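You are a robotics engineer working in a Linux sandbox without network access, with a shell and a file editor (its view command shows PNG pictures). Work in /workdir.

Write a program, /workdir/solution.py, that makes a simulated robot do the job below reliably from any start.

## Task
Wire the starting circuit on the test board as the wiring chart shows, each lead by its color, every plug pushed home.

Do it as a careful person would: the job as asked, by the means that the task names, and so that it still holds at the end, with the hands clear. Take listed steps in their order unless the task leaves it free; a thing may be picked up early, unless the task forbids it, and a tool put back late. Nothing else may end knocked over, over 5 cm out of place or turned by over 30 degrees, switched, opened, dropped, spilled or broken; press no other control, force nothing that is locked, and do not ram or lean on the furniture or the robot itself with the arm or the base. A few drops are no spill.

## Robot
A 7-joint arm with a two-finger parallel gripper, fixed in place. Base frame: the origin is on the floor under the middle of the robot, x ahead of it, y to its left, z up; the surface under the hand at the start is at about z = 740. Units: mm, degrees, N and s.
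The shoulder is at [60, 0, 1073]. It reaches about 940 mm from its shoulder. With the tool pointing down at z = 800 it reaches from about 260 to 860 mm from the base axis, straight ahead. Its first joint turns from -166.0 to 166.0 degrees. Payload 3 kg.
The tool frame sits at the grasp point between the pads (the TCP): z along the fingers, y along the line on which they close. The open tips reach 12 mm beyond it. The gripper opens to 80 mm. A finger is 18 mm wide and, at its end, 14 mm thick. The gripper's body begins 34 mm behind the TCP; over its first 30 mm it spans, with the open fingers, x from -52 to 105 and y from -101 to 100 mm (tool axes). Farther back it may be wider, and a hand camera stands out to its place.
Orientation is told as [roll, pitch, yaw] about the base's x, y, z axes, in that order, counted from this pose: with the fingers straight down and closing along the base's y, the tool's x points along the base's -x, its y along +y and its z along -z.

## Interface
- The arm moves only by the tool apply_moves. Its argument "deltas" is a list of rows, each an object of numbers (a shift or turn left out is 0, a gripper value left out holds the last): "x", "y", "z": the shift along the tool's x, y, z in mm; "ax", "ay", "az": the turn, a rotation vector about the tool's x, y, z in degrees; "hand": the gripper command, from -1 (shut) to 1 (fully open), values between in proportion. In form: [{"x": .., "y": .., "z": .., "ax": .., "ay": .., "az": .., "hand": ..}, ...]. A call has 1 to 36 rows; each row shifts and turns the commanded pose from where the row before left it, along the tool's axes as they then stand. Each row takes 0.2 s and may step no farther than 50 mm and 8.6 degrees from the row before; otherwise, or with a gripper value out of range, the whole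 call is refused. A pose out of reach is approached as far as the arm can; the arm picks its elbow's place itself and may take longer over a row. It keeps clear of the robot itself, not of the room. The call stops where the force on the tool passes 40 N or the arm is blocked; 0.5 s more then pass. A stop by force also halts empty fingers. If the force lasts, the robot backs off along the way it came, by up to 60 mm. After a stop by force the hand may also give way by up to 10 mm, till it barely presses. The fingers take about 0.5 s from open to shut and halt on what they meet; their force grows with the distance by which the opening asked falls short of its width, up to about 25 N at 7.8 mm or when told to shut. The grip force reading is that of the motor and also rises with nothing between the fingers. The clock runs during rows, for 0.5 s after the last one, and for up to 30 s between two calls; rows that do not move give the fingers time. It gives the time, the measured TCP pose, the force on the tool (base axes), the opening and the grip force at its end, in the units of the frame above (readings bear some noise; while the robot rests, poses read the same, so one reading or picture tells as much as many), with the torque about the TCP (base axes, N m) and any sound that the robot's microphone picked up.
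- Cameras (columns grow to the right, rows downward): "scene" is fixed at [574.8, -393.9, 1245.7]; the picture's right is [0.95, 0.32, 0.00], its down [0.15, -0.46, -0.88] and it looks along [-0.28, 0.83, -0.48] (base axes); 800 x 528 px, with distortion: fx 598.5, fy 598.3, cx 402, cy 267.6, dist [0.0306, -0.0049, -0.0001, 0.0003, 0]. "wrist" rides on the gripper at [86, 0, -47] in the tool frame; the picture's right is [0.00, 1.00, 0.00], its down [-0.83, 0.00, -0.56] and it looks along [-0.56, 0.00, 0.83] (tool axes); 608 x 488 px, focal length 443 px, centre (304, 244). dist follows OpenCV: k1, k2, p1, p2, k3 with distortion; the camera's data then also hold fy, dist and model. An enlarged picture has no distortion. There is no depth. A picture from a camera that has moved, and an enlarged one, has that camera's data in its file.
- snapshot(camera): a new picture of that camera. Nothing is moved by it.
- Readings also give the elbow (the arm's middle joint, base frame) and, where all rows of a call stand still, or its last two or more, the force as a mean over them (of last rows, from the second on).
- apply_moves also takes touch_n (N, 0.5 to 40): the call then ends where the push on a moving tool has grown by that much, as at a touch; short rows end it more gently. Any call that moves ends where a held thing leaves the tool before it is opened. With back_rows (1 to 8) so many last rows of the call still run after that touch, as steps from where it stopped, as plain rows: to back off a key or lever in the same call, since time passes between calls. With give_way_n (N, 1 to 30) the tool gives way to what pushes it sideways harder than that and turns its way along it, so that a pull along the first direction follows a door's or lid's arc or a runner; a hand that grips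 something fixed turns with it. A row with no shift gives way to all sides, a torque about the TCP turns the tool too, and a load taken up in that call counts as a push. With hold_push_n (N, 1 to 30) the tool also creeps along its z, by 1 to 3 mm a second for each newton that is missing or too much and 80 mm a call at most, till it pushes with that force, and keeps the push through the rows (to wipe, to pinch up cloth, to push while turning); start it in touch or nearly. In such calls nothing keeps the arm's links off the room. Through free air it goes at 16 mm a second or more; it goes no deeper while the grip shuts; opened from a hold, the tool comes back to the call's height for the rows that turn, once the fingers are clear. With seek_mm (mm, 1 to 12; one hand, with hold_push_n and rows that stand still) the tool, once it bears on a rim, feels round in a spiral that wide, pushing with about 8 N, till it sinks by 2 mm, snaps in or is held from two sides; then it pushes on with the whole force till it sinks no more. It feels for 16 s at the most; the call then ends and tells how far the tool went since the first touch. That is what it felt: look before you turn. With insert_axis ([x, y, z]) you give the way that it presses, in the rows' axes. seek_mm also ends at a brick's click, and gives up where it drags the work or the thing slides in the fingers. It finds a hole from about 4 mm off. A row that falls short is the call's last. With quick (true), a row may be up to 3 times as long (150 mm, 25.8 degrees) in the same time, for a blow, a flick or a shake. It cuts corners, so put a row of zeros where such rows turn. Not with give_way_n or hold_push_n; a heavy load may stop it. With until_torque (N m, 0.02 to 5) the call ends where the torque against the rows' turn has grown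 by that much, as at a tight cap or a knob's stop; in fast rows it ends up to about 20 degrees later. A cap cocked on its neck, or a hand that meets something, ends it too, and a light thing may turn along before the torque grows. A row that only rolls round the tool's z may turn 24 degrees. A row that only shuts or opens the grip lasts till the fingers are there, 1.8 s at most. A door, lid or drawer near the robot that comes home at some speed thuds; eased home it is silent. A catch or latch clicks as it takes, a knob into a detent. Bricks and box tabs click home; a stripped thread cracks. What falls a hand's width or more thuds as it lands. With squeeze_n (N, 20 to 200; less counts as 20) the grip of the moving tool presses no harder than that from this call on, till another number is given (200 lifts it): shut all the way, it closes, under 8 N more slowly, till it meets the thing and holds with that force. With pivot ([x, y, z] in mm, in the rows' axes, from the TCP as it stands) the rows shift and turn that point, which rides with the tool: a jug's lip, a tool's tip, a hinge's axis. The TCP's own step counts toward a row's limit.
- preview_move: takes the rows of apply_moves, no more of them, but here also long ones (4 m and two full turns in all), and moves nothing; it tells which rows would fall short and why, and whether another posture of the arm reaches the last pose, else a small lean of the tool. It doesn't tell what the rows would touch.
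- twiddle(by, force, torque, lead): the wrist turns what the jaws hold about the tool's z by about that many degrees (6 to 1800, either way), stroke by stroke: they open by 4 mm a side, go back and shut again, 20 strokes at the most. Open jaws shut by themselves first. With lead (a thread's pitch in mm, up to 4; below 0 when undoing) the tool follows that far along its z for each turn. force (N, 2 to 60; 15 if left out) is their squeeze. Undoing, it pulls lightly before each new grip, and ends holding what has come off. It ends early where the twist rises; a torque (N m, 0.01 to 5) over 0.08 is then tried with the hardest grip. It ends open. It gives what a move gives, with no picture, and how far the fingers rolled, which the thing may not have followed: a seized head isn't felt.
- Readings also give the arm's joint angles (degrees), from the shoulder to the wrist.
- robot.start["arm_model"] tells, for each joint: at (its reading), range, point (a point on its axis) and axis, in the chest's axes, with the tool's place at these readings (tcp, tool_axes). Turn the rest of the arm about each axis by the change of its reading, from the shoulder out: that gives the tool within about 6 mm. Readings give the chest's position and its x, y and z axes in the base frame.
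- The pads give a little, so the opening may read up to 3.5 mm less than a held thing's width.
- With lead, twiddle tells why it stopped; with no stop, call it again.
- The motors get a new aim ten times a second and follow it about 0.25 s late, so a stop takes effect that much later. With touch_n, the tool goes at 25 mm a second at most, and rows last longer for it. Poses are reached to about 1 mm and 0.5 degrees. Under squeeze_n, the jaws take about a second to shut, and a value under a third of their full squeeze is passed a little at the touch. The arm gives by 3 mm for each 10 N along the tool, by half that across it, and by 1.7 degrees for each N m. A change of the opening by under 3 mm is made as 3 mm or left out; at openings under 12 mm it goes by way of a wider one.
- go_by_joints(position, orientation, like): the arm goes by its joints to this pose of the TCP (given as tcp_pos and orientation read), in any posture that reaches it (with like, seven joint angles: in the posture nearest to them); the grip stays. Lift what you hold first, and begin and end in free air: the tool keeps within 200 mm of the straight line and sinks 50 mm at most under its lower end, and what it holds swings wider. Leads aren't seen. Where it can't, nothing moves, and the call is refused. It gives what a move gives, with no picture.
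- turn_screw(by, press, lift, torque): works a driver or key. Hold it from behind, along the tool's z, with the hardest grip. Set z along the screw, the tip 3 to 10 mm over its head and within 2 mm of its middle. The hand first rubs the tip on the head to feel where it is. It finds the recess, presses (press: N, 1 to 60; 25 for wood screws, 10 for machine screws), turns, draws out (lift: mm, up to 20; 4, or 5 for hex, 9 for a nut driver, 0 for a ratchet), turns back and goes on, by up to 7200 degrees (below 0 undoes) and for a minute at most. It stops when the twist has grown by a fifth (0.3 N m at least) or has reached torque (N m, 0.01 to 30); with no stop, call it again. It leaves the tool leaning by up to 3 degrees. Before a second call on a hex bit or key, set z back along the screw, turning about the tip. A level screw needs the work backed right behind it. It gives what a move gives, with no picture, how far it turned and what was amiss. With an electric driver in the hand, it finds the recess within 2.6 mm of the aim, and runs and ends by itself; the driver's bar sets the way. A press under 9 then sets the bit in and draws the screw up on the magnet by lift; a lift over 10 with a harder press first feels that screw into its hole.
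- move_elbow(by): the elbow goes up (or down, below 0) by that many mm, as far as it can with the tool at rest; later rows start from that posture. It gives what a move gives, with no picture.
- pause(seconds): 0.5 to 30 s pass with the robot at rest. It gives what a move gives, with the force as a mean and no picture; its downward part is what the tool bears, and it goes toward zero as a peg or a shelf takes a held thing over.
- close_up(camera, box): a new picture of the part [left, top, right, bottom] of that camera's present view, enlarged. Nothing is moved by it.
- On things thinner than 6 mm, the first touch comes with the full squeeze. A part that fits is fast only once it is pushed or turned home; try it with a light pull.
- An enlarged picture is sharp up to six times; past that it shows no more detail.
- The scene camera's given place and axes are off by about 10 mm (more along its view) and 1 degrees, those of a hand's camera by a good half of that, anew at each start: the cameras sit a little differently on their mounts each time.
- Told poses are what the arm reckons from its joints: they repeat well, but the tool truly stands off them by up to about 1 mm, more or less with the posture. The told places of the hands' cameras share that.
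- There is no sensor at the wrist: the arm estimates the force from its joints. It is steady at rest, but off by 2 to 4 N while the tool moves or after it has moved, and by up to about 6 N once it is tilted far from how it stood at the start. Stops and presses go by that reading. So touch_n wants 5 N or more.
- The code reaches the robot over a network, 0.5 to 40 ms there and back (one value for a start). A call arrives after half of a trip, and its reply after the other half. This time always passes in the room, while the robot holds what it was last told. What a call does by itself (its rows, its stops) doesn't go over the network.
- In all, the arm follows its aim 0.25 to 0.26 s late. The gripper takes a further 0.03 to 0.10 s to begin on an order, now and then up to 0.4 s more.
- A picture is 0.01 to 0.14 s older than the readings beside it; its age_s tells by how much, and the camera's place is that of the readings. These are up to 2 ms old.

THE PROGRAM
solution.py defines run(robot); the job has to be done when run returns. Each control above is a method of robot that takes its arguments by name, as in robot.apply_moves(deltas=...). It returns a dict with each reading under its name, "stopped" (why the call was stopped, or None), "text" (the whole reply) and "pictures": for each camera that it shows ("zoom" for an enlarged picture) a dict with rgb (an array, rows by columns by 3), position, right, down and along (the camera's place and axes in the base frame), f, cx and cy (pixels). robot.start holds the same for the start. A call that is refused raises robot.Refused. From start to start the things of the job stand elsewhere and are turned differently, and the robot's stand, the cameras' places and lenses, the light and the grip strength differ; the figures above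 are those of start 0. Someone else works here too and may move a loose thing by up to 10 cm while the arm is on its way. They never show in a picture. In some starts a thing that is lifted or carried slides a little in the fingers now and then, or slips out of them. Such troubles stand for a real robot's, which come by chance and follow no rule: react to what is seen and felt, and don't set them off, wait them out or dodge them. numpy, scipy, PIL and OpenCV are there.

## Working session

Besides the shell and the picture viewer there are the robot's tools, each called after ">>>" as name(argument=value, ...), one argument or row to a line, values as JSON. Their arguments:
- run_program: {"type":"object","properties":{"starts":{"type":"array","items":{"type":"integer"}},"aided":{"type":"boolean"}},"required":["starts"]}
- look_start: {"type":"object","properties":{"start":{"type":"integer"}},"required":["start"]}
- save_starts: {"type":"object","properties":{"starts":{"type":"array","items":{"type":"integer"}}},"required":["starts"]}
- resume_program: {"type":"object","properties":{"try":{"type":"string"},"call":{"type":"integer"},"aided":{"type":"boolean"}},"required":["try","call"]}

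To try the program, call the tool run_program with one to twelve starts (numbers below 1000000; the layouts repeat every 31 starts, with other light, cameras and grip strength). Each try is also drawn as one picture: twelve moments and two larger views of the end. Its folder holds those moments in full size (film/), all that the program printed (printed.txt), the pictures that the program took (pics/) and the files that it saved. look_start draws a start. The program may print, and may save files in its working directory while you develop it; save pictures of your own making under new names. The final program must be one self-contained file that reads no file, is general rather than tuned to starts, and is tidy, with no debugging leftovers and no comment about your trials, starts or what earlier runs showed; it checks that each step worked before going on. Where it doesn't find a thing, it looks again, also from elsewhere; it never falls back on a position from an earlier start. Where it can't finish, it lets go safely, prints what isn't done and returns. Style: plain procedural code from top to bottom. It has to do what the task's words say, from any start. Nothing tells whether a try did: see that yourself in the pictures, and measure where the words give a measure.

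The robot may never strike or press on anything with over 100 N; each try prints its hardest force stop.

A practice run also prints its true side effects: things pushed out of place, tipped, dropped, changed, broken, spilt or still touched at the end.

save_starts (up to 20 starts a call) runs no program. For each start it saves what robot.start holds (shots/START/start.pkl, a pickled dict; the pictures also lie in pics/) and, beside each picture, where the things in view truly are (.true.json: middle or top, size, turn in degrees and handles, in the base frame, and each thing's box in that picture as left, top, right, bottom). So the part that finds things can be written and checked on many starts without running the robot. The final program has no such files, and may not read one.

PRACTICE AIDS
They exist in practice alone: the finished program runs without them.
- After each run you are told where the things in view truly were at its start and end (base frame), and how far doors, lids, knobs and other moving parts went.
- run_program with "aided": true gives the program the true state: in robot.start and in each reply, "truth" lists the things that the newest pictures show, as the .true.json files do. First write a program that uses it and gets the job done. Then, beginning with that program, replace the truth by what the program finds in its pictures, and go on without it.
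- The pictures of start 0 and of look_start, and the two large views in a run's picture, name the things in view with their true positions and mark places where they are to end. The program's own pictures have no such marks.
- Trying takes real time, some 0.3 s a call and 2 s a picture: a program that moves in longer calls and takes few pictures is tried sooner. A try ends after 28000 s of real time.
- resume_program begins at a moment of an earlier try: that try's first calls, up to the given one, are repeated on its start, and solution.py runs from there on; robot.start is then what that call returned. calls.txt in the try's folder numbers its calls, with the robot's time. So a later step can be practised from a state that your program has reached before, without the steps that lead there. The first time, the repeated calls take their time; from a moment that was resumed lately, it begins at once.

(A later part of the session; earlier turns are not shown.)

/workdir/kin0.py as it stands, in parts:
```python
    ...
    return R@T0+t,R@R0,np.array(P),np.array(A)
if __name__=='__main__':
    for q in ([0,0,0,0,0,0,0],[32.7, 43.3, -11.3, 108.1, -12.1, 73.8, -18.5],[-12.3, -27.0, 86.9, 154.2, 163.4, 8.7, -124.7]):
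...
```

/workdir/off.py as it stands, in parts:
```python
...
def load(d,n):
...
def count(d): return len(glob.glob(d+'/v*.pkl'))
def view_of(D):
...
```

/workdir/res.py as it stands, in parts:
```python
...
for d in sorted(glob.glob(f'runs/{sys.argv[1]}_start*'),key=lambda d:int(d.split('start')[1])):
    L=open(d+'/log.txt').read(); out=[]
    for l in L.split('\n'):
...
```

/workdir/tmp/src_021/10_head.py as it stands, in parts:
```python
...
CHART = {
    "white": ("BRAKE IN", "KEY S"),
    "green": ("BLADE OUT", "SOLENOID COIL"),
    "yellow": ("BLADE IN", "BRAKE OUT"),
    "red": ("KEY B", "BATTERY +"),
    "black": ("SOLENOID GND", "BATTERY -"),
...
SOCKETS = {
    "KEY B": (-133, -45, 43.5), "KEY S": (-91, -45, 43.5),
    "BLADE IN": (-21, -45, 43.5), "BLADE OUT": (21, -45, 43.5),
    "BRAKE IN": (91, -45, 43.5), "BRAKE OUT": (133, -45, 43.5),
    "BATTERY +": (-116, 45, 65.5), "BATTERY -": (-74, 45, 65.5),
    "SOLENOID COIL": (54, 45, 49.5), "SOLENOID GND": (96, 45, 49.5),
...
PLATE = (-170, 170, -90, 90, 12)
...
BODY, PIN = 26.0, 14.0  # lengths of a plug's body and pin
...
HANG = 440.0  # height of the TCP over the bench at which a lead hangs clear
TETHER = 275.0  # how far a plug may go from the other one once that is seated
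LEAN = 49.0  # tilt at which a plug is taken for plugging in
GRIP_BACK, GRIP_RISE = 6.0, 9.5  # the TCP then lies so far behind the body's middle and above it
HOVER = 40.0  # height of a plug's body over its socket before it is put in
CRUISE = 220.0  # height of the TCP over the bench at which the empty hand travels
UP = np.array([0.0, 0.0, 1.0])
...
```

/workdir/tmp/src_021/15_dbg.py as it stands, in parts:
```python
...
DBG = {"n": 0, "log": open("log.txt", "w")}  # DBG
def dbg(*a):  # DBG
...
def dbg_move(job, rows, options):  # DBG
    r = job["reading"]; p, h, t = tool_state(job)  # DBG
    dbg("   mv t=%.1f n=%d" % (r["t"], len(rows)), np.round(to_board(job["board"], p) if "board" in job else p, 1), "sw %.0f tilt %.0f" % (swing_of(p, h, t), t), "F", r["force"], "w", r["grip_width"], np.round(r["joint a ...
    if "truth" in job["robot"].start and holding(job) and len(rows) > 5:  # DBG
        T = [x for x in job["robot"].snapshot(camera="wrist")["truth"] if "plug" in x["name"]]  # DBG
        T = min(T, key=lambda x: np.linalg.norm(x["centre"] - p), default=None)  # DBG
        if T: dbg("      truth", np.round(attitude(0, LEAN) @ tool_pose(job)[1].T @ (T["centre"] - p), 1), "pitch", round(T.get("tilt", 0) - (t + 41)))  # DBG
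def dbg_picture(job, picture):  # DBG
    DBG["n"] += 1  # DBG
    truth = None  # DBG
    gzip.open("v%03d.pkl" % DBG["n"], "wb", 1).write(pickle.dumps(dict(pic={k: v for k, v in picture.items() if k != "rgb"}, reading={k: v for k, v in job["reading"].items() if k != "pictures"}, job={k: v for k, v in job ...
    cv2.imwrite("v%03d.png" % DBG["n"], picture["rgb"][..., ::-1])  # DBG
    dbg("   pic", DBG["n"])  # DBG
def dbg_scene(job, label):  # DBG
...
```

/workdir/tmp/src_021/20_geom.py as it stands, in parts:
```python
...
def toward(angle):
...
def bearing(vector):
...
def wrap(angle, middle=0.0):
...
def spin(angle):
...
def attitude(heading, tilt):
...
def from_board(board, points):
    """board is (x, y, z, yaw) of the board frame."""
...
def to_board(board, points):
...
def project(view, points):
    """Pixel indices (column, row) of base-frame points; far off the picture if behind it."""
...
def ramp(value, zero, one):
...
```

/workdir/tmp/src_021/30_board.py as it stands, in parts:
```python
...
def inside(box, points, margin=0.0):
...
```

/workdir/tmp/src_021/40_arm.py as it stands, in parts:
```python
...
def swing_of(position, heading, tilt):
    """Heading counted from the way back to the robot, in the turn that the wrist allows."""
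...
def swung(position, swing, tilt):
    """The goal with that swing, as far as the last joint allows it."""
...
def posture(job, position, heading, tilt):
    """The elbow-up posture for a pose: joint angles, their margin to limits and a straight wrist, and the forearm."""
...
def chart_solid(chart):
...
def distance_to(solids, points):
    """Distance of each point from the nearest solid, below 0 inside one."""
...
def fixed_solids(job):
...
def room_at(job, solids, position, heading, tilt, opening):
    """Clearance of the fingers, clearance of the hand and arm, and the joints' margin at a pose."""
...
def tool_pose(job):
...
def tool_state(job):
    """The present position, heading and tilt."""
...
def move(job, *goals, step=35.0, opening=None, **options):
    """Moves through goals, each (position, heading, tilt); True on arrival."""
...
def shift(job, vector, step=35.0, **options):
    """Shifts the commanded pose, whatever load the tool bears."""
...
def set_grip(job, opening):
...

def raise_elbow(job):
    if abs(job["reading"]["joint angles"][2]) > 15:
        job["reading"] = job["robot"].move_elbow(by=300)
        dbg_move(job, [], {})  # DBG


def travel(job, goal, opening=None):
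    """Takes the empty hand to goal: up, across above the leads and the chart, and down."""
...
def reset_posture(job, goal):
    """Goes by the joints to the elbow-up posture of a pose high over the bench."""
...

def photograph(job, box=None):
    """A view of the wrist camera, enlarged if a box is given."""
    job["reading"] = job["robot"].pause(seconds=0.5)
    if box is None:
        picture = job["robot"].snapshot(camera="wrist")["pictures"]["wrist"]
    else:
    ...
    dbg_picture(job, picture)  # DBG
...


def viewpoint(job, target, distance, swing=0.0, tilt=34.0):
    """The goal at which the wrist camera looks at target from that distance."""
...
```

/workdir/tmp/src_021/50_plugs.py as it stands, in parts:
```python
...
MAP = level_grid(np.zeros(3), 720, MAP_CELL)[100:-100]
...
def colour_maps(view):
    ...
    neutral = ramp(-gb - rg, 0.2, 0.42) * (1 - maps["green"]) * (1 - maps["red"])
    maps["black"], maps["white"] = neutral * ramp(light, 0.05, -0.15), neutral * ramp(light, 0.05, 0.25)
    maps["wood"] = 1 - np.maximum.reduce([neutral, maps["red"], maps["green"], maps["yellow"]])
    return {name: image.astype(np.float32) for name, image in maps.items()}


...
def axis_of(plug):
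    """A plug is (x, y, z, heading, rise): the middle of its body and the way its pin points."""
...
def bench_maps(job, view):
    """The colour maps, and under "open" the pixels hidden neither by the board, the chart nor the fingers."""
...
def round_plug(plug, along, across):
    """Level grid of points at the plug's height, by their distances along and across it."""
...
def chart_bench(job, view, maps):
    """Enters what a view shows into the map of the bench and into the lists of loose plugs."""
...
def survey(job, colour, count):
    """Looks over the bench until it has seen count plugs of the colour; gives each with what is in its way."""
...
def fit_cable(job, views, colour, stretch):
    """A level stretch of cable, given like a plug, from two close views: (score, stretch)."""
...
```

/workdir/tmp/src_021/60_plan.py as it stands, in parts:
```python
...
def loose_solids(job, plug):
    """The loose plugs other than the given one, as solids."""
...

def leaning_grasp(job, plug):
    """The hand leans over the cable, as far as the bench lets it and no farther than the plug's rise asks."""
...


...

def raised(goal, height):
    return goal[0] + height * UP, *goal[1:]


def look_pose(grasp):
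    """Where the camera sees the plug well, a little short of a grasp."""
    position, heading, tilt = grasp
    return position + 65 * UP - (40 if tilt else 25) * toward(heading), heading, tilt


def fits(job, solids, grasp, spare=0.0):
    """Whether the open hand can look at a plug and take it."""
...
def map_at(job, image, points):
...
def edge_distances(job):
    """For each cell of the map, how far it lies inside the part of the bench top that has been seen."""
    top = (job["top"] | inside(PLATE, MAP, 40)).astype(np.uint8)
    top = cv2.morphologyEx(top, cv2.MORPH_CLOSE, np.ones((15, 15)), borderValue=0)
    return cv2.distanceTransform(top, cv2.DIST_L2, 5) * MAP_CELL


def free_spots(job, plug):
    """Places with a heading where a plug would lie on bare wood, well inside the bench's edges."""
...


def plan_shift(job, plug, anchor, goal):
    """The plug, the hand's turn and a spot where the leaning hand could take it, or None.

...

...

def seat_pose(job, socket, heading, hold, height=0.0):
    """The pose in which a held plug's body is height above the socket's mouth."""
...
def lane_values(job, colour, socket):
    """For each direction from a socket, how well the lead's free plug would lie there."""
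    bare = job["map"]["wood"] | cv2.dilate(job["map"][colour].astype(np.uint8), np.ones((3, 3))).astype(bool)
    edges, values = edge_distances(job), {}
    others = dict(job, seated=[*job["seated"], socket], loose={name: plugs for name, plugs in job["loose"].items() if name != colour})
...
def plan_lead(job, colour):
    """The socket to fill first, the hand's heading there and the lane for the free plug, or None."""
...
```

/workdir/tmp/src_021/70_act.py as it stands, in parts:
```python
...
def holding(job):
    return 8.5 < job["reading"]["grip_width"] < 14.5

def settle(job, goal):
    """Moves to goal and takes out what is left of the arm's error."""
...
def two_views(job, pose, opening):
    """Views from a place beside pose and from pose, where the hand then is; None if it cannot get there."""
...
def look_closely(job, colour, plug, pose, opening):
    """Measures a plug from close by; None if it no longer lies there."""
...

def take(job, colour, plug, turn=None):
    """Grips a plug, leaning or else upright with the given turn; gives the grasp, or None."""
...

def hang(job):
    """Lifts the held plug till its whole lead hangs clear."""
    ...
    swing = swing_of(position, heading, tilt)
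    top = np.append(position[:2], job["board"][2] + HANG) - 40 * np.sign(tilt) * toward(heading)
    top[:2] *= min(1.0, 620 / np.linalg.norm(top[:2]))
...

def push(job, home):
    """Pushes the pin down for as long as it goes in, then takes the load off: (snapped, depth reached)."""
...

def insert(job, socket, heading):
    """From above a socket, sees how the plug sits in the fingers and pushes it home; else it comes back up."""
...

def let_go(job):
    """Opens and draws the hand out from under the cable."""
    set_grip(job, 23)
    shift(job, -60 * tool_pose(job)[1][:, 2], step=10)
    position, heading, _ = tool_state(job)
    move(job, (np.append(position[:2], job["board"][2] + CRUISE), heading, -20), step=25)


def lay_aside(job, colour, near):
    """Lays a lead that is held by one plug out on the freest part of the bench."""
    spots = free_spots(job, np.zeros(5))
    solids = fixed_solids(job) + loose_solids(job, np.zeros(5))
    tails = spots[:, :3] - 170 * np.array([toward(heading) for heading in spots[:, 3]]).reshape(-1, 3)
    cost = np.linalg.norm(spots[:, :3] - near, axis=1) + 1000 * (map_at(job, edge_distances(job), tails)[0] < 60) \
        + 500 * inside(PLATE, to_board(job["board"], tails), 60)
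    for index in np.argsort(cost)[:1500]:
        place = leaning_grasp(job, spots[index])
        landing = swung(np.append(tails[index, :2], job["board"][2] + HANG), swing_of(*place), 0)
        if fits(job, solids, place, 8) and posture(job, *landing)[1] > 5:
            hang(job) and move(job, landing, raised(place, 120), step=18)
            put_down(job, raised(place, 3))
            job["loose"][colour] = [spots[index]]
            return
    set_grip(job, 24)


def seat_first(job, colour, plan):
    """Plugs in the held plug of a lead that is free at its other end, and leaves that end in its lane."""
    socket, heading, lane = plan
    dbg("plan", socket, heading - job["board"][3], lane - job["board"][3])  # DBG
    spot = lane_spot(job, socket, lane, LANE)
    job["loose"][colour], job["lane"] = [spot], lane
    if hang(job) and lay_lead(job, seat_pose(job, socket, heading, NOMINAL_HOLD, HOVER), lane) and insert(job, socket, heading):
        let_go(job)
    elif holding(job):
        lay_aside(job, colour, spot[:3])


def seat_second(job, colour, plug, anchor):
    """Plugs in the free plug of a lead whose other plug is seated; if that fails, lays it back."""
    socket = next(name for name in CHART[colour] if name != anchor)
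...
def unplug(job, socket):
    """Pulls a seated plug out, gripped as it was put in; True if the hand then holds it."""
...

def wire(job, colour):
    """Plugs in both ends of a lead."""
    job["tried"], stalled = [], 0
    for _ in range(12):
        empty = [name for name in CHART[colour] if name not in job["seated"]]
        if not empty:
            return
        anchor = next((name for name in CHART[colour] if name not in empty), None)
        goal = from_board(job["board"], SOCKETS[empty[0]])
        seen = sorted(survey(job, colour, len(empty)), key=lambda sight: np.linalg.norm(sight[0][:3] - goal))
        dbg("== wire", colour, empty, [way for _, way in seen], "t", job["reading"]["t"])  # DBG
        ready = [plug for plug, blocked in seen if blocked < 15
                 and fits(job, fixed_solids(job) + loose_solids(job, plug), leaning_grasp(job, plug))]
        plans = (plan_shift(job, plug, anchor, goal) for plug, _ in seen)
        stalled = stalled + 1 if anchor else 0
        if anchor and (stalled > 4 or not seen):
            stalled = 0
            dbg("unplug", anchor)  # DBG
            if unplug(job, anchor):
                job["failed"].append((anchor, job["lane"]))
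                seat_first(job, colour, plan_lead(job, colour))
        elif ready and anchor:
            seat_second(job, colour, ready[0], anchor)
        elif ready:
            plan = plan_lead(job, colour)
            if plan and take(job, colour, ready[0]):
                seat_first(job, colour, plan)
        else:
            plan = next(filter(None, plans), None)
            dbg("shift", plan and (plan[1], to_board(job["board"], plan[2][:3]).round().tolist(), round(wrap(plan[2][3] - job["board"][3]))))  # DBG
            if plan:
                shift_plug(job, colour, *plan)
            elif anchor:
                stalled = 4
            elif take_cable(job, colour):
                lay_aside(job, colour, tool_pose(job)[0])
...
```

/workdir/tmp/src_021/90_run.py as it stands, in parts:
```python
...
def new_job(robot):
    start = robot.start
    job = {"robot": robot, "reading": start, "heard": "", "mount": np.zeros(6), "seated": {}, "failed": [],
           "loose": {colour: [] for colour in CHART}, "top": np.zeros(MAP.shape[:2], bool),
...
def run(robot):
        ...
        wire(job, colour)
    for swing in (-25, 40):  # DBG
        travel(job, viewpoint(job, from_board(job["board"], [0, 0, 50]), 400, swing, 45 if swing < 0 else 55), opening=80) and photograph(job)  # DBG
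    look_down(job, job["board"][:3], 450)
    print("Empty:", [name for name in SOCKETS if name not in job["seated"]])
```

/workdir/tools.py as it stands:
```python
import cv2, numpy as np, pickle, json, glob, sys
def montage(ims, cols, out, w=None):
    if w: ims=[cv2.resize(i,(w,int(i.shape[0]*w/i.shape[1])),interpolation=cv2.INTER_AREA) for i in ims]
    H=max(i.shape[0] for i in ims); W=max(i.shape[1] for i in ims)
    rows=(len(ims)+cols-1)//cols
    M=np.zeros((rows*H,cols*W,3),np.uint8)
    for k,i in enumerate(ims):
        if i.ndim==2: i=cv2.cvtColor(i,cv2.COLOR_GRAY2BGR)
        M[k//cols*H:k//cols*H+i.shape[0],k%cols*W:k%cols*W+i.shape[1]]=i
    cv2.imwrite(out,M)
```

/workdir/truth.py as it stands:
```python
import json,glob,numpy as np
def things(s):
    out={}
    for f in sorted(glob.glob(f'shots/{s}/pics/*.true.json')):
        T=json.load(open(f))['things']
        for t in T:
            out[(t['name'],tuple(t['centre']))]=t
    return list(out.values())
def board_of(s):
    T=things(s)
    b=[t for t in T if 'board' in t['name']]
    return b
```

View /workdir/tmp/m1.png

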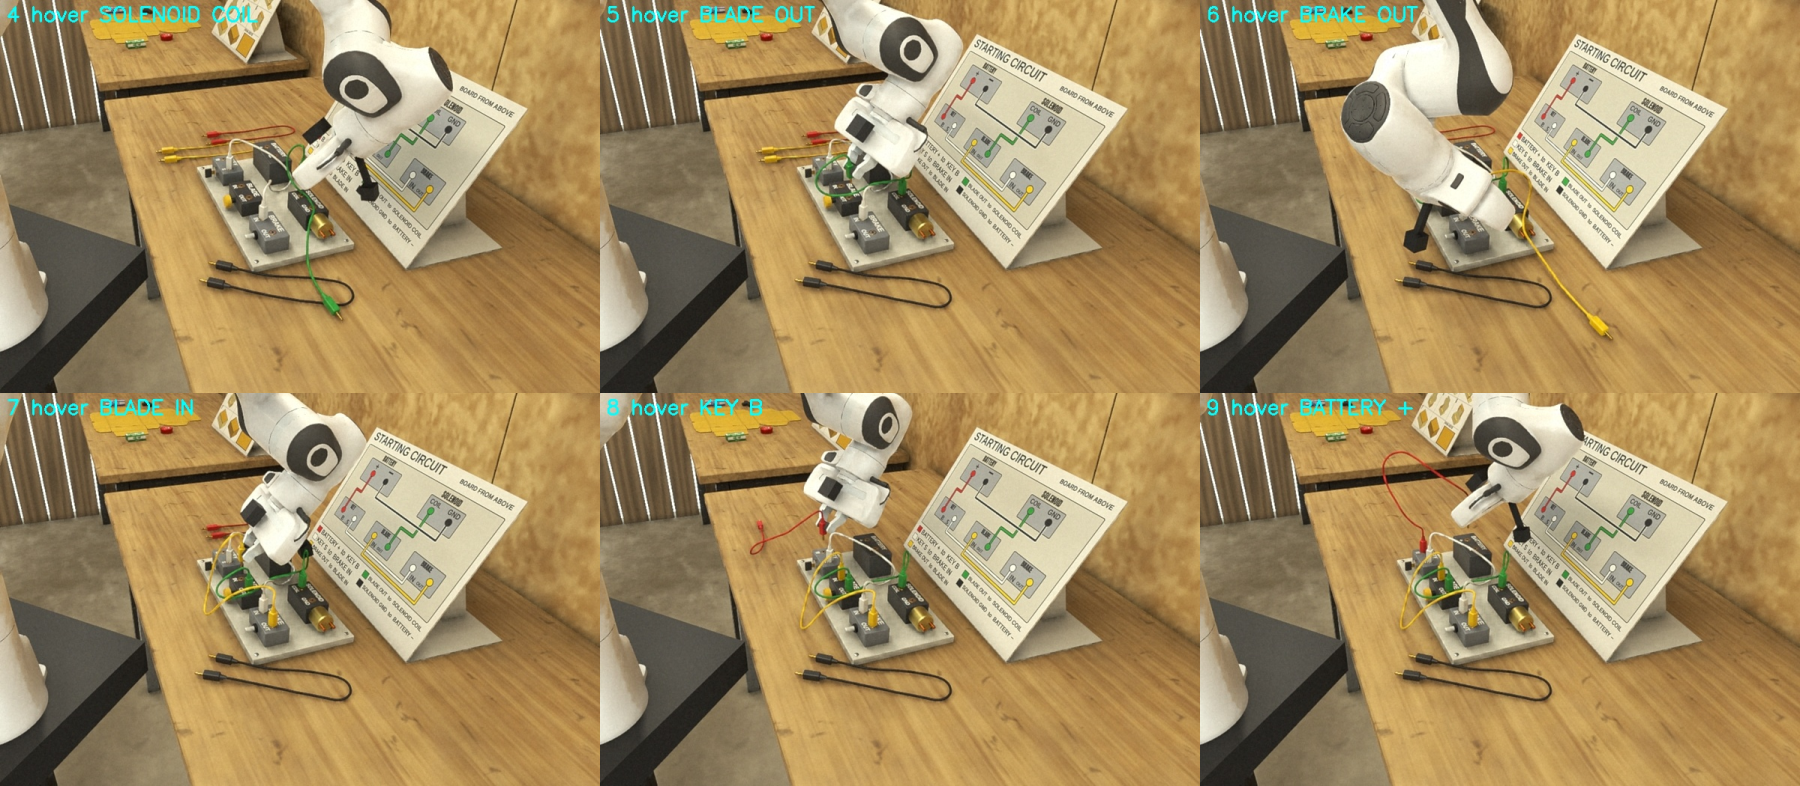

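```bash
cd /workdir
python - <<'P'
import re
def sub(f,a,b,n=1):
    s=open(f).read(); assert s.count(a)>=1,(f,a); open(f,'w').write(s.replace(a,b) if n==0 else s.replace(a,b,n))
def between(f,a,b,new):
    s=open(f).read(); i=s.index(a); j=s.index(b,i) if b else len(s); open(f,'w').write(s[:i]+new+s[j:])
open('ed.py','w').write('''def sub(f,a,b,n=1):
    s=open(f).read(); assert s.count(a)>=1,(f,a); open(f,'w').write(s.replace(a,b) if n==0 else s.replace(a,b,n))
def between(f,a,b,new):
    s=open(f).read(); i=s.index(a); j=s.index(b,i) if b else len(s); open(f,'w').write(s[:i]+new+s[j:])
''')
sub('src/10_head.py','''GRIP_BACK, GRIP_RISE''','''PLUGGING = (0, LEAN)  # a grip is the hand's turn from the pin's heading, and its tilt
MOVING = [(turn + skew, tilt) for skew, tilt in ((0, 0), (0, 22), (-18, 0), (18, 0), (0, -20), (0, 36), (-18, 22), (18, 22))
          for turn in (0, 180)]  # grips for laying a lead elsewhere
GRIP_BACK, GRIP_RISE''')
sub('src/10_head.py',"# the TCP then lies so far behind the body's middle and above it","# for plugging in, the TCP lies so far behind the body's middle and above it")

P='src/60_plan.py'
between(P,'def leaning_grasp','def raised','''def grasp_of(job, plug, grip=PLUGGING):
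    """The pose for taking a plug.  For plugging in, the hand leans over the cable as far as the bench lets it
    and no farther than the plug's rise asks; otherwise the finger tips stay above any cable."""
    turn, tilt = grip
    if grip == PLUGGING:
        tilt += min(plug[4], 0.0)
        position = plug[:3] + attitude(plug[3], tilt) @ attitude(0, LEAN).T @ [-GRIP_BACK, 0, GRIP_RISE]
        return np.append(position[:2], max(position[2], job["board"][2] + 6 + GRIP_RISE)), plug[3], tilt
    tips = toward(abs(tilt)) @ [12, 9, 0]
    return np.append(plug[:2], tips + max(plug[2] - 2, job["board"][2] + 5)), plug[3] + turn, tilt


def squared(grip):
    """The grip as it is once the closing fingers have turned the plug."""
    return 180 * round(grip[0] / 180), grip[1]


''')
sub(P,'(40 if tilt else 25) * toward(heading)','(25 + 0.3 * tilt) * toward(heading)')
between(P,'def plan_shift','def seat_pose','''def usable_grips(job, plug, grips, spare=0.0):
    """Those of the grips for which there is room at a plug and which have not failed there."""
    solids = fixed_solids(job) + loose_solids(job, plug)
    failed = [grip for place, grip in job["missed"] if np.linalg.norm(place - plug[:3]) < 8]
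    return [grip for grip in grips if failed.count(grip) < 1 + (grip == PLUGGING) and len(failed) < 5
            and fits(job, solids, grasp_of(job, plug, grip), spare)]


def plan_shift(job, plug, anchor):
    """For the free plug of a lead that is seated at anchor: the plug, a grip and a spot where it could be taken
    for plugging in, or None."""
    solids = fixed_solids(job) + loose_solids(job, plug)
    grips, spots = usable_grips(job, plug, MOVING, -1.0), free_spots(job, plug)
    away = spots[:, :3] - from_board(job["board"], SOCKETS[anchor])
    bend = np.abs(wrap(spots[:, 3] - bearing(away.T)))
    cost = np.linalg.norm(spots[:, :3] - plug[:3], axis=1) + 1.2 * np.abs(wrap(spots[:, 3] - plug[3])) + 1.5 * np.maximum(bend - 45, 0)
    cost += 150 * sum(np.linalg.norm(spots[:, :3] - old, axis=1) < 25 for old in job["tried"])
    order = np.argsort(cost)
    order = order[(np.linalg.norm(away, axis=1) + 0.4 * bend < TETHER + 45)[order]]
    for spare in (10.0, 3.0):
        for spot in spots[order[:1000]] if grips else []:
            if fits(job, solids, grasp_of(job, spot), spare):
                for grip in grips[:4]:
                    grasp, place = grasp_of(job, plug, grip), grasp_of(job, spot, squared(grip))
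                    if abs(swing_of(*place) - swing_of(*grasp)) < 200 and fits(job, solids, place):
                        return plug, grip, spot
    return None


def plan_laying(job, colour, grip, near):
    """For a lead that hangs from the hand: where the hand lands its lower end, and the spot for the held end."""
    bare = bare_for(job, colour)
    solids = fixed_solids(job) + loose_solids(job, np.zeros(5))
    spots = free_spots(dict(job, map={"wood": bare}), np.zeros(5))
    back = -axis_of(spots)[:, None]
    lines = spots[:, None, :3] + np.arange(0, 281, 8)[:, None] * back
    room = cv2.distanceTransform((bare | (edge_distances(job) == 0)).astype(np.uint8), cv2.DIST_L2, 5) * MAP_CELL
    cost = (0.3 * np.linalg.norm(spots[:, :3] - near, axis=1) + 6 * np.maximum(110 - map_at(job, edge_distances(job), lines).min(1), 0)
            + 8 * np.maximum(50 - map_at(job, room, lines), 0).mean(1) + 1000 * inside(PLATE, to_board(job["board"], lines), 50).any(1)
            + 5 * np.maximum(120 - distance_to([chart_solid(job["chart"])], lines[:, -1]), 0))
    cost += 150 * sum(np.linalg.norm(spots[:, :3] - old, axis=1) < 40 for old in job["tried"])
    for index in np.argsort(cost)[:2000]:
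        place = grasp_of(job, spots[index], grip)
        landing = swung(np.append(lines[index, -1, :2], job["board"][2] + HANG), swing_of(*place), 0)
        if fits(job, solids, grasp_of(job, spots[index]), 12) and fits(job, solids, place, 5) and posture(job, *landing)[1] > 5:
            return landing, spots[index]
    return None


def cable_grasps(job, colour):
    """Straight stretches of a lead on bare wood, each with a grip; those a little behind a plug come first."""
    points = from_board(job["board"], MAP[job["map"][colour] & (edge_distances(job) > 15)]) + 6 * UP
    plugs = [plug[:3] for plug in job["loose"][colour]]
    options, looked = [], []
    for heading in np.arange(0, 180, 15) if len(points) else []:
        origin = np.array([0, 0, 0, heading])
        line, flanks = (round_plug(origin, np.arange(-12, 13, 3), across).reshape(-1, 3)
                        for across in ([0], [side * gap for side in (-1, 1) for gap in range(9, 28, 3)]))
        straight = map_at(job, job["map"][colour], points[:, None] + line).mean(1)
        clear = map_at(job, job["map"]["wood"], points[:, None] + flanks).mean(1)
        for point, value in zip(points[straight > 0.6], (straight + 5 * clear)[straight > 0.6]):
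            ahead = min((plug - point for plug in plugs), key=np.linalg.norm, default=70 * toward(heading))
            options.append((value - abs(np.linalg.norm(ahead) - 70) / 100, np.append(point, [heading + 180 * (ahead @ toward(heading) < 0), 0])))
    for _, stretch in sorted(options, key=lambda option: -option[0]):
        if all(np.linalg.norm(stretch[:3] - other[:3]) > 15 for other in looked):
            looked.append(stretch)
            for grip in usable_grips(job, stretch, MOVING, 1.0)[:1]:
                yield stretch, grip


''')
sub(P,'''def free_spots(job, plug):''','''def bare_for(job, colour):
    """The cells of the map that are bare wood once the lead of that colour is lifted."""
    return job["map"]["wood"] | cv2.dilate(job["map"][colour].astype(np.uint8), np.ones((3, 3))).astype(bool)


def free_spots(job, plug):''')
sub(P,'''    bare = job["map"]["wood"] | cv2.dilate(job["map"][colour].astype(np.uint8), np.ones((3, 3))).astype(bool)
    edges, values = edge_distances(job), {}''','''    bare, edges, values = bare_for(job, colour), edge_distances(job), {}''')
sub(P,'leaning_grasp(','grasp_of(',0)

A='src/70_act.py'
sub(A,'8.5 < job["reading"]["grip_width"] < 14.5','8.5 < job["reading"]["grip_width"] < 17.5')
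between(A,'def take(job','def hang','''def take(job, colour, plug, grip=PLUGGING):
    """Grips a plug; gives the grasp, or None."""
    found = look_closely(job, colour, plug, look_pose(grasp_of(job, plug, grip)), 26)
    if found is not None:
        grasp = grasp_of(job, found, grip)
        if move(job, raised(grasp, 22)) and move(job, raised(grasp, 5), step=6) and settle(job, grasp):
            set_grip(job, 0)
            if holding(job):
                job["loose"][colour] = [other for other in job["loose"][colour] if np.linalg.norm(other[:3] - plug[:3]) > 8]
                return grasp
        dbg("take: missed", job["reading"]["grip_width"])  # DBG
        set_grip(job, 26)
        shift(job, 40 * UP)
    job["missed"].append((plug[:3], grip))
    return None


def take_cable(job, colour):
    """Grips a lead by a clear stretch of its cable; gives the grip, or None."""
    for (rough, grip), _ in zip(cable_grasps(job, colour), range(4)):
        job["missed"].append((rough[:3], grip))
        views = two_views(job, look_pose(grasp_of(job, rough, grip)), 26)
        score, stretch = fit_cable(job, views, colour, rough) if views else (0.0, None)
        dbg("cable", score, stretch, grip)  # DBG
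        if score > 0.4:
            grasp = raised(grasp_of(job, stretch, grip), -4)
            if move(job, raised(grasp, 22)) and move(job, grasp, step=5) and 1.5 < set_grip(job, 0) < 24:
                return squared(grip)
            set_grip(job, 26)
            shift(job, 40 * UP)
    return None


def put_down(job, place):
    """Lowers the held plug to place, or until it bears, and lets go."""
    if move(job, raised(place, 12), step=15):
        move(job, raised(place, 0.5), step=3, touch_n=8)
    set_grip(job, 24)
    shift(job, 50 * UP, step=15)


def shift_plug(job, colour, plug, grip, spot):
    """Lays a plug at another spot of the bench."""
    job["tried"].append(spot[:3])
    start, place = take(job, colour, plug, grip), grasp_of(job, spot, squared(grip))
    if start is not None:
        line = to_board(job["board"], np.linspace(start[0], place[0], 30))
        height = 130 if inside(PLATE, line, 45).any() else 35
        move(job, raised(start, height), raised(place, height), step=20)
        put_down(job, place)
        job["loose"][colour].append(spot)


''')
sub(A,'top = np.append(position[:2], job["board"][2] + HANG) - 40 * np.sign(tilt) * toward(heading)','top = np.append(position[:2], job["board"][2] + HANG) - 0.8 * tilt * toward(heading)')
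between(A,'def push(job','def insert','''def push(job, home, rim=0.0):
    """Pushes the pin down for as long as it goes in, then takes the load off: (snapped, depth reached)."""
    def depth():
        return home[2] + PIN - tool_pose(job)[0][2]

    job["heard"], asked = "", depth()
    for goal, needed in ((4, rim + 0.6), (6, rim + 2), (9, 4.5), (13, 7.5), (18, 10.5), (20.5, 12), (23, PIN)):
        if goal > asked and not (goal == 6 and depth() > 2):
            asked = goal if shift(job, (asked - goal) * UP, step=2) else depth()
            if "snap" in job["heard"] or asked < goal or depth() < needed:
                break
    reached = depth()
    dbg("probe", (tool_pose(job)[0] - home) @ spin(tool_state(job)[1]), "asked", asked, job["heard"], job["reading"]["force"])  # DBG
    shift(job, max(0.0, asked - reached) * UP, step=3)
    return "snap" in job["heard"], reached


def push_home(job, socket, heading, hold):
    """Feels for the hole, each miss ruling out the places near it, and pushes the plug in until it snaps."""
    home, misses = seat_pose(job, socket, heading, hold), []
    along, across = np.meshgrid(np.arange(-9, 6.1, 0.25), np.arange(-3.5, 3.6, 0.25))
    holes = home[0] + along[..., None] * toward(heading) + across[..., None] * toward(heading + 90)
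    belief = np.exp(-0.5 * ((along + 0.9) / np.where(along < -0.9, 2.6, 1.9)) ** 2 - 0.5 * (across / 0.6) ** 2)
    for _ in range(8):
        aim = holes.reshape(-1, 3)[cv2.GaussianBlur(belief, (0, 0), 3.5).argmax()]
        if not settle(job, (aim + (PIN + 2.5) * UP, *home[1:])) or not holding(job):
            return False
        snapped, depth = push(job, home[0], min(misses, default=0.0))
        if not snapped and 5 < depth < PIN - 2:
            # A plug that leans in the fingers jams; let go, the socket sets it straight.
            home = seat_pose(job, socket, heading, NOMINAL_HOLD + [1.5, 0, 0])
            set_grip(job, 18)
            settle(job, raised(home, PIN - depth))
            set_grip(job, 0)
            snapped = holding(job) and push(job, home[0])[0]
        if snapped or depth > 5:
            return snapped
        misses.append(depth)
        miss = np.linalg.norm((holes - tool_pose(job)[0])[..., :2], axis=2)
        belief = cv2.GaussianBlur(belief * (0.03 + ramp(miss, 1.0, 2.0)), (0, 0), 1.0)
        shift(job, max(1.0, depth + 2.5) * UP, step=5)
    return False


''')
between(A,'def let_go','def seat_first','''def let_go(job):
    """Opens and draws the hand back, out from under the cable, before it rises."""
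    set_grip(job, 23)
    (position, heading, tilt), back = tool_state(job), -tool_pose(job)[1][:, 2]
    length = next((length for length in (125, 105, 85)
                   if min(room_at(job, [chart_solid(job["chart"])], position + length * back, heading, tilt, 23)) > 8), 60)
    shift(job, length * back, step=12)
    position, heading, _ = tool_state(job)
    move(job, (np.append(position[:2], job["board"][2] + CRUISE), heading, -20), step=20)


def lay_aside(job, colour, grip, near):
    """Lays the lead in the hand out straight on a free part of the bench."""
    job["loose"][colour] = []
    plan = plan_laying(job, colour, grip, near)
    dbg("aside", grip, plan and (to_board(job["board"], plan[1][:3]).round().tolist(), round(wrap(plan[1][3] - job["board"][3]))))  # DBG
    if plan is None:
        set_grip(job, 24)
        return
    landing, spot = plan
    job["tried"].append(spot[:3])
    job["loose"][colour], place = [spot], grasp_of(job, spot, grip)
    if hang(job) and move(job, landing, step=22):
        job["reading"] = job["robot"].pause(seconds=1.5)
        move(job, raised(place, 80), step=18)
    put_down(job, raised(place, 2))


def clear_lead(job, colour, plugs):
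    """Takes a loose lead in whatever way there is room for, and lays it where a plug can be taken for plugging in."""
    for plug in plugs:
        for grip in usable_grips(job, plug, MOVING, -1.0)[:1]:
            if take(job, colour, plug, grip):
                lay_aside(job, colour, squared(grip), plug[:3])
            return True
    grip = take_cable(job, colour)
    if grip:
        lay_aside(job, colour, grip, tool_pose(job)[0])
    return grip is not None


''')
sub(A,'lay_aside(job, colour, spot[:3])','lay_aside(job, colour, PLUGGING, spot[:3])')
between(A,'def wire(job',None,'''def wire(job, colour):
    """Plugs in both ends of a lead."""
    job["tried"], job["missed"], stalled = [], [], 0
    for _ in range(12):
        empty = [name for name in CHART[colour] if name not in job["seated"]]
        if not empty:
            return
        anchor = next((name for name in CHART[colour] if name not in empty), None)
        goal = from_board(job["board"], SOCKETS[empty[0]])
        seen = sorted(survey(job, colour, len(empty)), key=lambda sight: sight[1] + 0.02 * np.linalg.norm(sight[0][:3] - goal))
        dbg("== wire", colour, empty, [way for _, way in seen], "t", job["reading"]["t"])  # DBG
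        ready = [plug for plug, blocked in seen if blocked < 15 and usable_grips(job, plug, [PLUGGING])]
        stalled = stalled + 1 if anchor else 0
        if anchor and (stalled > 4 or not seen):
            stalled = 0
            dbg("unplug", anchor)  # DBG
            if unplug(job, anchor):
                job["failed"].append((anchor, job["lane"]))
                seat_first(job, colour, plan_lead(job, colour))
        elif anchor and ready:
            seat_second(job, colour, ready[0], anchor)
        elif anchor:
            plan = plan_shift(job, seen[0][0], anchor)
            dbg("shift", plan and (to_board(job["board"], plan[0][:3]).round().tolist(), round(wrap(plan[0][3] - job["board"][3])), plan[1], to_board(job["board"], plan[2][:3]).round().tolist(), round(wrap(plan[2][3] - job["board"][3]))))  # DBG
            if plan:
                shift_plug(job, colour, *plan)
            else:
                stalled = 4
        elif ready:
            plan = plan_lead(job, colour)
            if plan and take(job, colour, ready[0]):
                seat_first(job, colour, plan)
        elif not clear_lead(job, colour, [plug for plug, _ in seen]):
            return
''')
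open('src/80_check.py','w').write('''

# ---------------------------------------------------------------- checking the board

def socket_views(job):
    """For each socket, enlarged slanting views of it from several sides."""
    views = {name: [] for name in SOCKETS}
    for side in (-140, -90, -40, 30, 100):
        swing = wrap(job["board"][3] + side - bearing(job["board"]) - 180, 45)
        goals = (viewpoint(job, from_board(job["board"], [0, 0, 50]), 310, swing, tilt) for tilt in (-15, -8, 0))
        goal = next((goal for goal in goals if min(room_at(job, fixed_solids(job), *goal, 80)) > 8), None)
        if goal is None or not travel(job, goal, opening=80):
            continue
        whole = photograph(job)
        for name, place in SOCKETS.items():
            pixel = project(whole, from_board(job["board"], place) + 18 * UP)
            if np.all((pixel > [61, 49]) & (pixel < [547, 439])):
                views[name].append(photograph(job, [*(pixel - [60, 48]), *(pixel + [60, 48])], steady=True))
                dbg("   zoom", name, side, DBG["n"])  # DBG
    return views


def grip_seated(job, socket):
    """Grips a seated plug from above; True if the fingers then hold it."""
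    solids = fixed_solids(dict(job, seated=[name for name in job["seated"] if name != socket]))
    top = from_board(job["board"], SOCKETS[socket]) + (BODY + 1) * UP

    def value(goal):
        fingers, hand, margin = room_at(job, solids, *goal, 24)
        return min(2 * fingers, hand, margin - 3, 14) + 0.05 * min(hand, margin, 40) - 0.1 * abs(wrap(4 * (goal[1] - job["seated"][socket]))) / 4

    goal = max(((top, job["board"][3] + turn, 0.0) for turn in range(0, 360, 10)), key=value)
    dbg("from above", socket, goal[1] - job["board"][3], value(goal))  # DBG
    if travel(job, raised(goal, 120), opening=24) and move(job, raised(goal, 6), step=8) and settle(job, goal):
        set_grip(job, 0)
    return holding(job)


def press(job, socket, travel_down):
    """Pushes a seated plug down from above."""
    if grip_seated(job, socket):
        start = tool_pose(job)[0][2]
        shift(job, -travel_down * UP, step=1.5)
        dbg("pressed", socket, travel_down, start - tool_pose(job)[0][2], job["reading"]["force"], job["reading"]["grip_width"])  # DBG
        shift(job, (travel_down - start + tool_pose(job)[0][2]) * UP, step=3)
    set_grip(job, 22)
    shift(job, 130 * UP, step=10)
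''')
sub('src/40_arm.py','''def photograph(job, box=None):
    """A view of the wrist camera, enlarged if a box is given."""
    job["reading"] = job["robot"].pause(seconds=0.5)''','''def photograph(job, box=None, steady=False):
    """A view of the wrist camera, enlarged if a box is given."""
    if not steady:
        job["reading"] = job["robot"].pause(seconds=0.5)''')
sub('src/40_arm.py','''    raise_elbow(job)
    if not move(job, end, opening=opening) and not reset_posture(job, end):''','''    raise_elbow(job)
    if abs(job["reading"]["joint angles"][2]) > 70:
        reset_posture(job, end)
    if not move(job, end, opening=opening) and not reset_posture(job, end):''')
between('src/90_run.py','    for swing in (-25, 40)','    print("Empty','''    dbg_truth(job, True); socket_views(job)  # DBG
    if "truth" in robot.start:  # DBG
        names = list(np.random.default_rng(int(job["reading"]["t"])).permutation(list(job["seated"]))[:4])  # DBG
        for name, lift in zip(names, (-4, -4.5, -5, -6)):  # DBG
            press(job, str(name), lift)  # DBG
        dbg_truth(job, True); socket_views(job)  # DBG
        for name in names:  # DBG
            press(job, str(name), 8)  # DBG
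        dbg_truth(job, True)  # DBG
''')
sub('src/90_run.py','"failed": [],','"failed": [], "missed": [], "tried": [],')
between('src/15_dbg.py','    if "truth" in job["robot"].start and holding','def dbg_picture','''    if job["seated"] and len(rows) > 2: dbg_truth(job)  # DBG
def dbg_truth(job, show=False):  # DBG
    if "truth" not in job["robot"].start: return  # DBG
    T = job["robot"].snapshot(camera="scene")["truth"]  # DBG
    old = DBG.setdefault("z", {})  # DBG
    for x in T:  # DBG
        if "chart" in x["name"]:  # DBG
            if np.linalg.norm(np.subtract(DBG.setdefault("chart", x["centre"]), x["centre"])) > 2: dbg("CHART MOVED", DBG["chart"], x["centre"]); DBG["chart"] = x["centre"]  # DBG
    for name in job["seated"]:  # DBG
        colour = next(c for c in CHART if name in CHART[c]); home = from_board(job["board"], SOCKETS[name]); home[2] = 740 + SOCKETS[name][2] + 7.5  # DBG
        x = min((x for x in T if colour in x["name"] and "plug" in x["name"]), key=lambda x: np.linalg.norm(x["centre"] - home), default=None)  # DBG
        if x is None or np.linalg.norm(x["centre"] - home) > 38:  # DBG
            if show: dbg("TRUE", name, "unseen")  # DBG
            continue  # DBG
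        z = (x["centre"][2] + sum(x["foot_top_z"])) / 3 - home[2]  # DBG
        if show: dbg("TRUE", name, z, x["yaw"], x.get("tilt"))  # DBG
        elif abs(z - old.get(name, 0)) > 0.9: dbg("LIFT", name, z); old[name] = z; dbg_scene(job, "lift " + name)  # DBG
''')
P
cat src/*.py > solution.py; python -c "import solution" && rm -f log.txt; grep -n 'upright_grasp\|leaning_grasp' solution.py
cat > t_7.py <<'P'
from off import *
d='runs/021_start6'; n=count(d)-3
D=load(d,n); job=dict(D['job'],tried=[],failed=[],missed=[])
for plug in job['loose']['black']:
    t=time.time(); g=usable_grips(job,plug,MOVING,-1); print(g,time.time()-t)
t=time.time(); loose=job['loose']['black']; job['loose']['black']=[]
p=plan_laying(job,'black',squared(g[0]),plug[:3]); print(to_board(job['board'],p[0][0]),to_board(job['board'],p[1][:3]),wrap(p[1][3]-job['board'][3]),time.time()-t)
job['loose']['black']=loose
t=time.time()
for (s,g),_ in zip(cable_grasps(job,'black'),range(4)): print(to_board(job['board'],s[:3]),wrap(s[3]-job['board'][3]),g,time.time()-t)
P
python t_7.py
```

```text
[(0, 22), (180, -20), (18, 22)] 0.36809492111206055
[(0, 22), (180, -20), (-18, 22), (18, 22)] 0.33034586906433105
[ 505. -120.  440.] [ 225. -120.    6.] -180.0 2.077364921569824
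[ 153. -240.    6.] 15.125054994509583 (180, 36) 0.9872877597808838
[ 132. -141.    6.] -119.87494500549036 (0, 22) 1.2904717922210693
[ 174. -156.    6.] -119.87494500549036 (0, 22) 1.599494457244873
[ 183. -141.    6.] -119.87494500549036 (18, 22) 1.9964344501495361
```

```bash
cd /workdir && cat > t_map.py <<'P'
from off import *
import sys
def draw(job):
    im=np.zeros(MAP.shape[:2]+(3,),np.uint8)+60
    im[job['map']['wood']]=(90,150,200)
    for c,b in dict(red=(0,0,255),green=(0,200,0),yellow=(0,255,255),black=(0,0,0),white=(255,255,255)).items(): im[job['map'][c]]=b
    e=edge_distances(job); im[(e>0)&(e<4)]=(255,0,0)
    return cv2.resize(im[::-1],None,fx=2,fy=2,interpolation=cv2.INTER_NEAREST)
if __name__=='__main__':
    d=sys.argv[1]; D=load(d,int(sys.argv[2]) if len(sys.argv)>2 else count(d)-3); cv2.imwrite('tmp/m1.png',draw(D['job']))
P
python t_map.py runs/021_start6
```

```text
(no output)
```

View /workdir/tmp/m1.png

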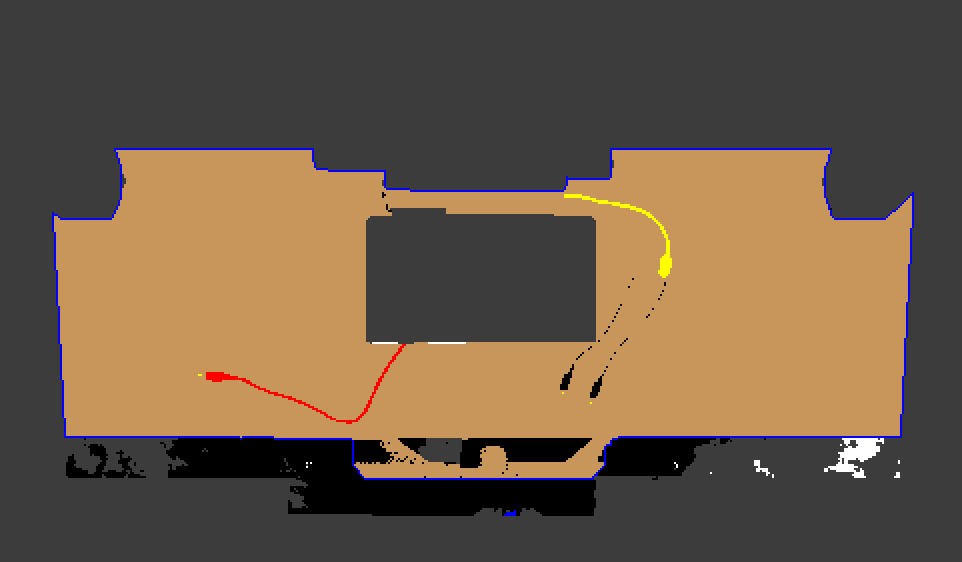

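```bash
cd /workdir && python - <<'P'
from ed import *
sub('src/50_plugs.py','''    maps["black"], maps["white"] = neutral * ramp(light, 0.05, -0.15), neutral * ramp(light, 0.05, 0.25)
    maps["wood"] = 1 - np.maximum.reduce([neutral, maps["red"], maps["green"], maps["yellow"]])''','''    thin = cv2.morphologyEx(logs.max(2), cv2.MORPH_BLACKHAT, np.ones((11, 11)))
    dark = ramp(thin, 0.6, 1.0) * ramp(light, -0.5, -0.8) * (1 - maps["green"]) * (1 - maps["red"])
    maps["black"], maps["white"] = np.maximum(neutral * ramp(light, 0.05, -0.15), dark), neutral * ramp(light, 0.05, 0.25)
    maps["wood"] = 1 - np.maximum.reduce([neutral, dark, maps["red"], maps["green"], maps["yellow"]])''')
sub('src/60_plan.py','''    top = (job["top"] | inside(PLATE, MAP, 40)).astype(np.uint8)
    top = cv2.morphologyEx(top, cv2.MORPH_CLOSE, np.ones((15, 15)), borderValue=0)''','''    top = (job["top"] | inside(PLATE, MAP, 40)).astype(np.uint8)
    for step, size in ((cv2.MORPH_CLOSE, 4), (cv2.MORPH_OPEN, 13), (cv2.MORPH_CLOSE, 21)):
        top = cv2.morphologyEx(top, step, np.ones((size, size)), borderValue=0)''')
P
cat > t_8.py <<'P'
from t_map import *
import io,contextlib
ims=[]
for s in range(4,12):
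    d=f'runs/021_start{s}'
    L=open(d+'/log.txt').read(); n0=int(L[:L.index('\nchart ')].rsplit('pic ',1)[1].split()[0])
    job=load(d,n0+1)['job']; job['failed']=[]
    for n in range(n0+1,n0+4):
        v=view_of(load(d,n))
        with contextlib.redirect_stdout(io.StringIO()): chart_bench(job,v,bench_maps(job,v))
    ims.append(draw(job)[100:]); print(s,{c:len(p) for c,p in job['loose'].items()})
montage(ims,2,'tmp/m1.png',w=900)
P
python t_8.py
```

```text
4 {'white': 2, 'green': 2, 'yellow': 2, 'red': 2, 'black': 2}
5 {'white': 2, 'green': 2, 'yellow': 2, 'red': 2, 'black': 2}
6 {'white': 2, 'green': 2, 'yellow': 2, 'red': 2, 'black': 2}
7 {'white': 2, 'green': 2, 'yellow': 2, 'red': 2, 'black': 2}
8 {'white': 2, 'green': 2, 'yellow': 2, 'red': 2, 'black': 2}
9 {'white': 2, 'green': 2, 'yellow': 2, 'red': 2, 'black': 2}
10 {'white': 2, 'green': 2, 'yellow': 2, 'red': 2, 'black': 2}
11 {'white': 2, 'green': 2, 'yellow': 2, 'red': 2, 'black': 2}
```

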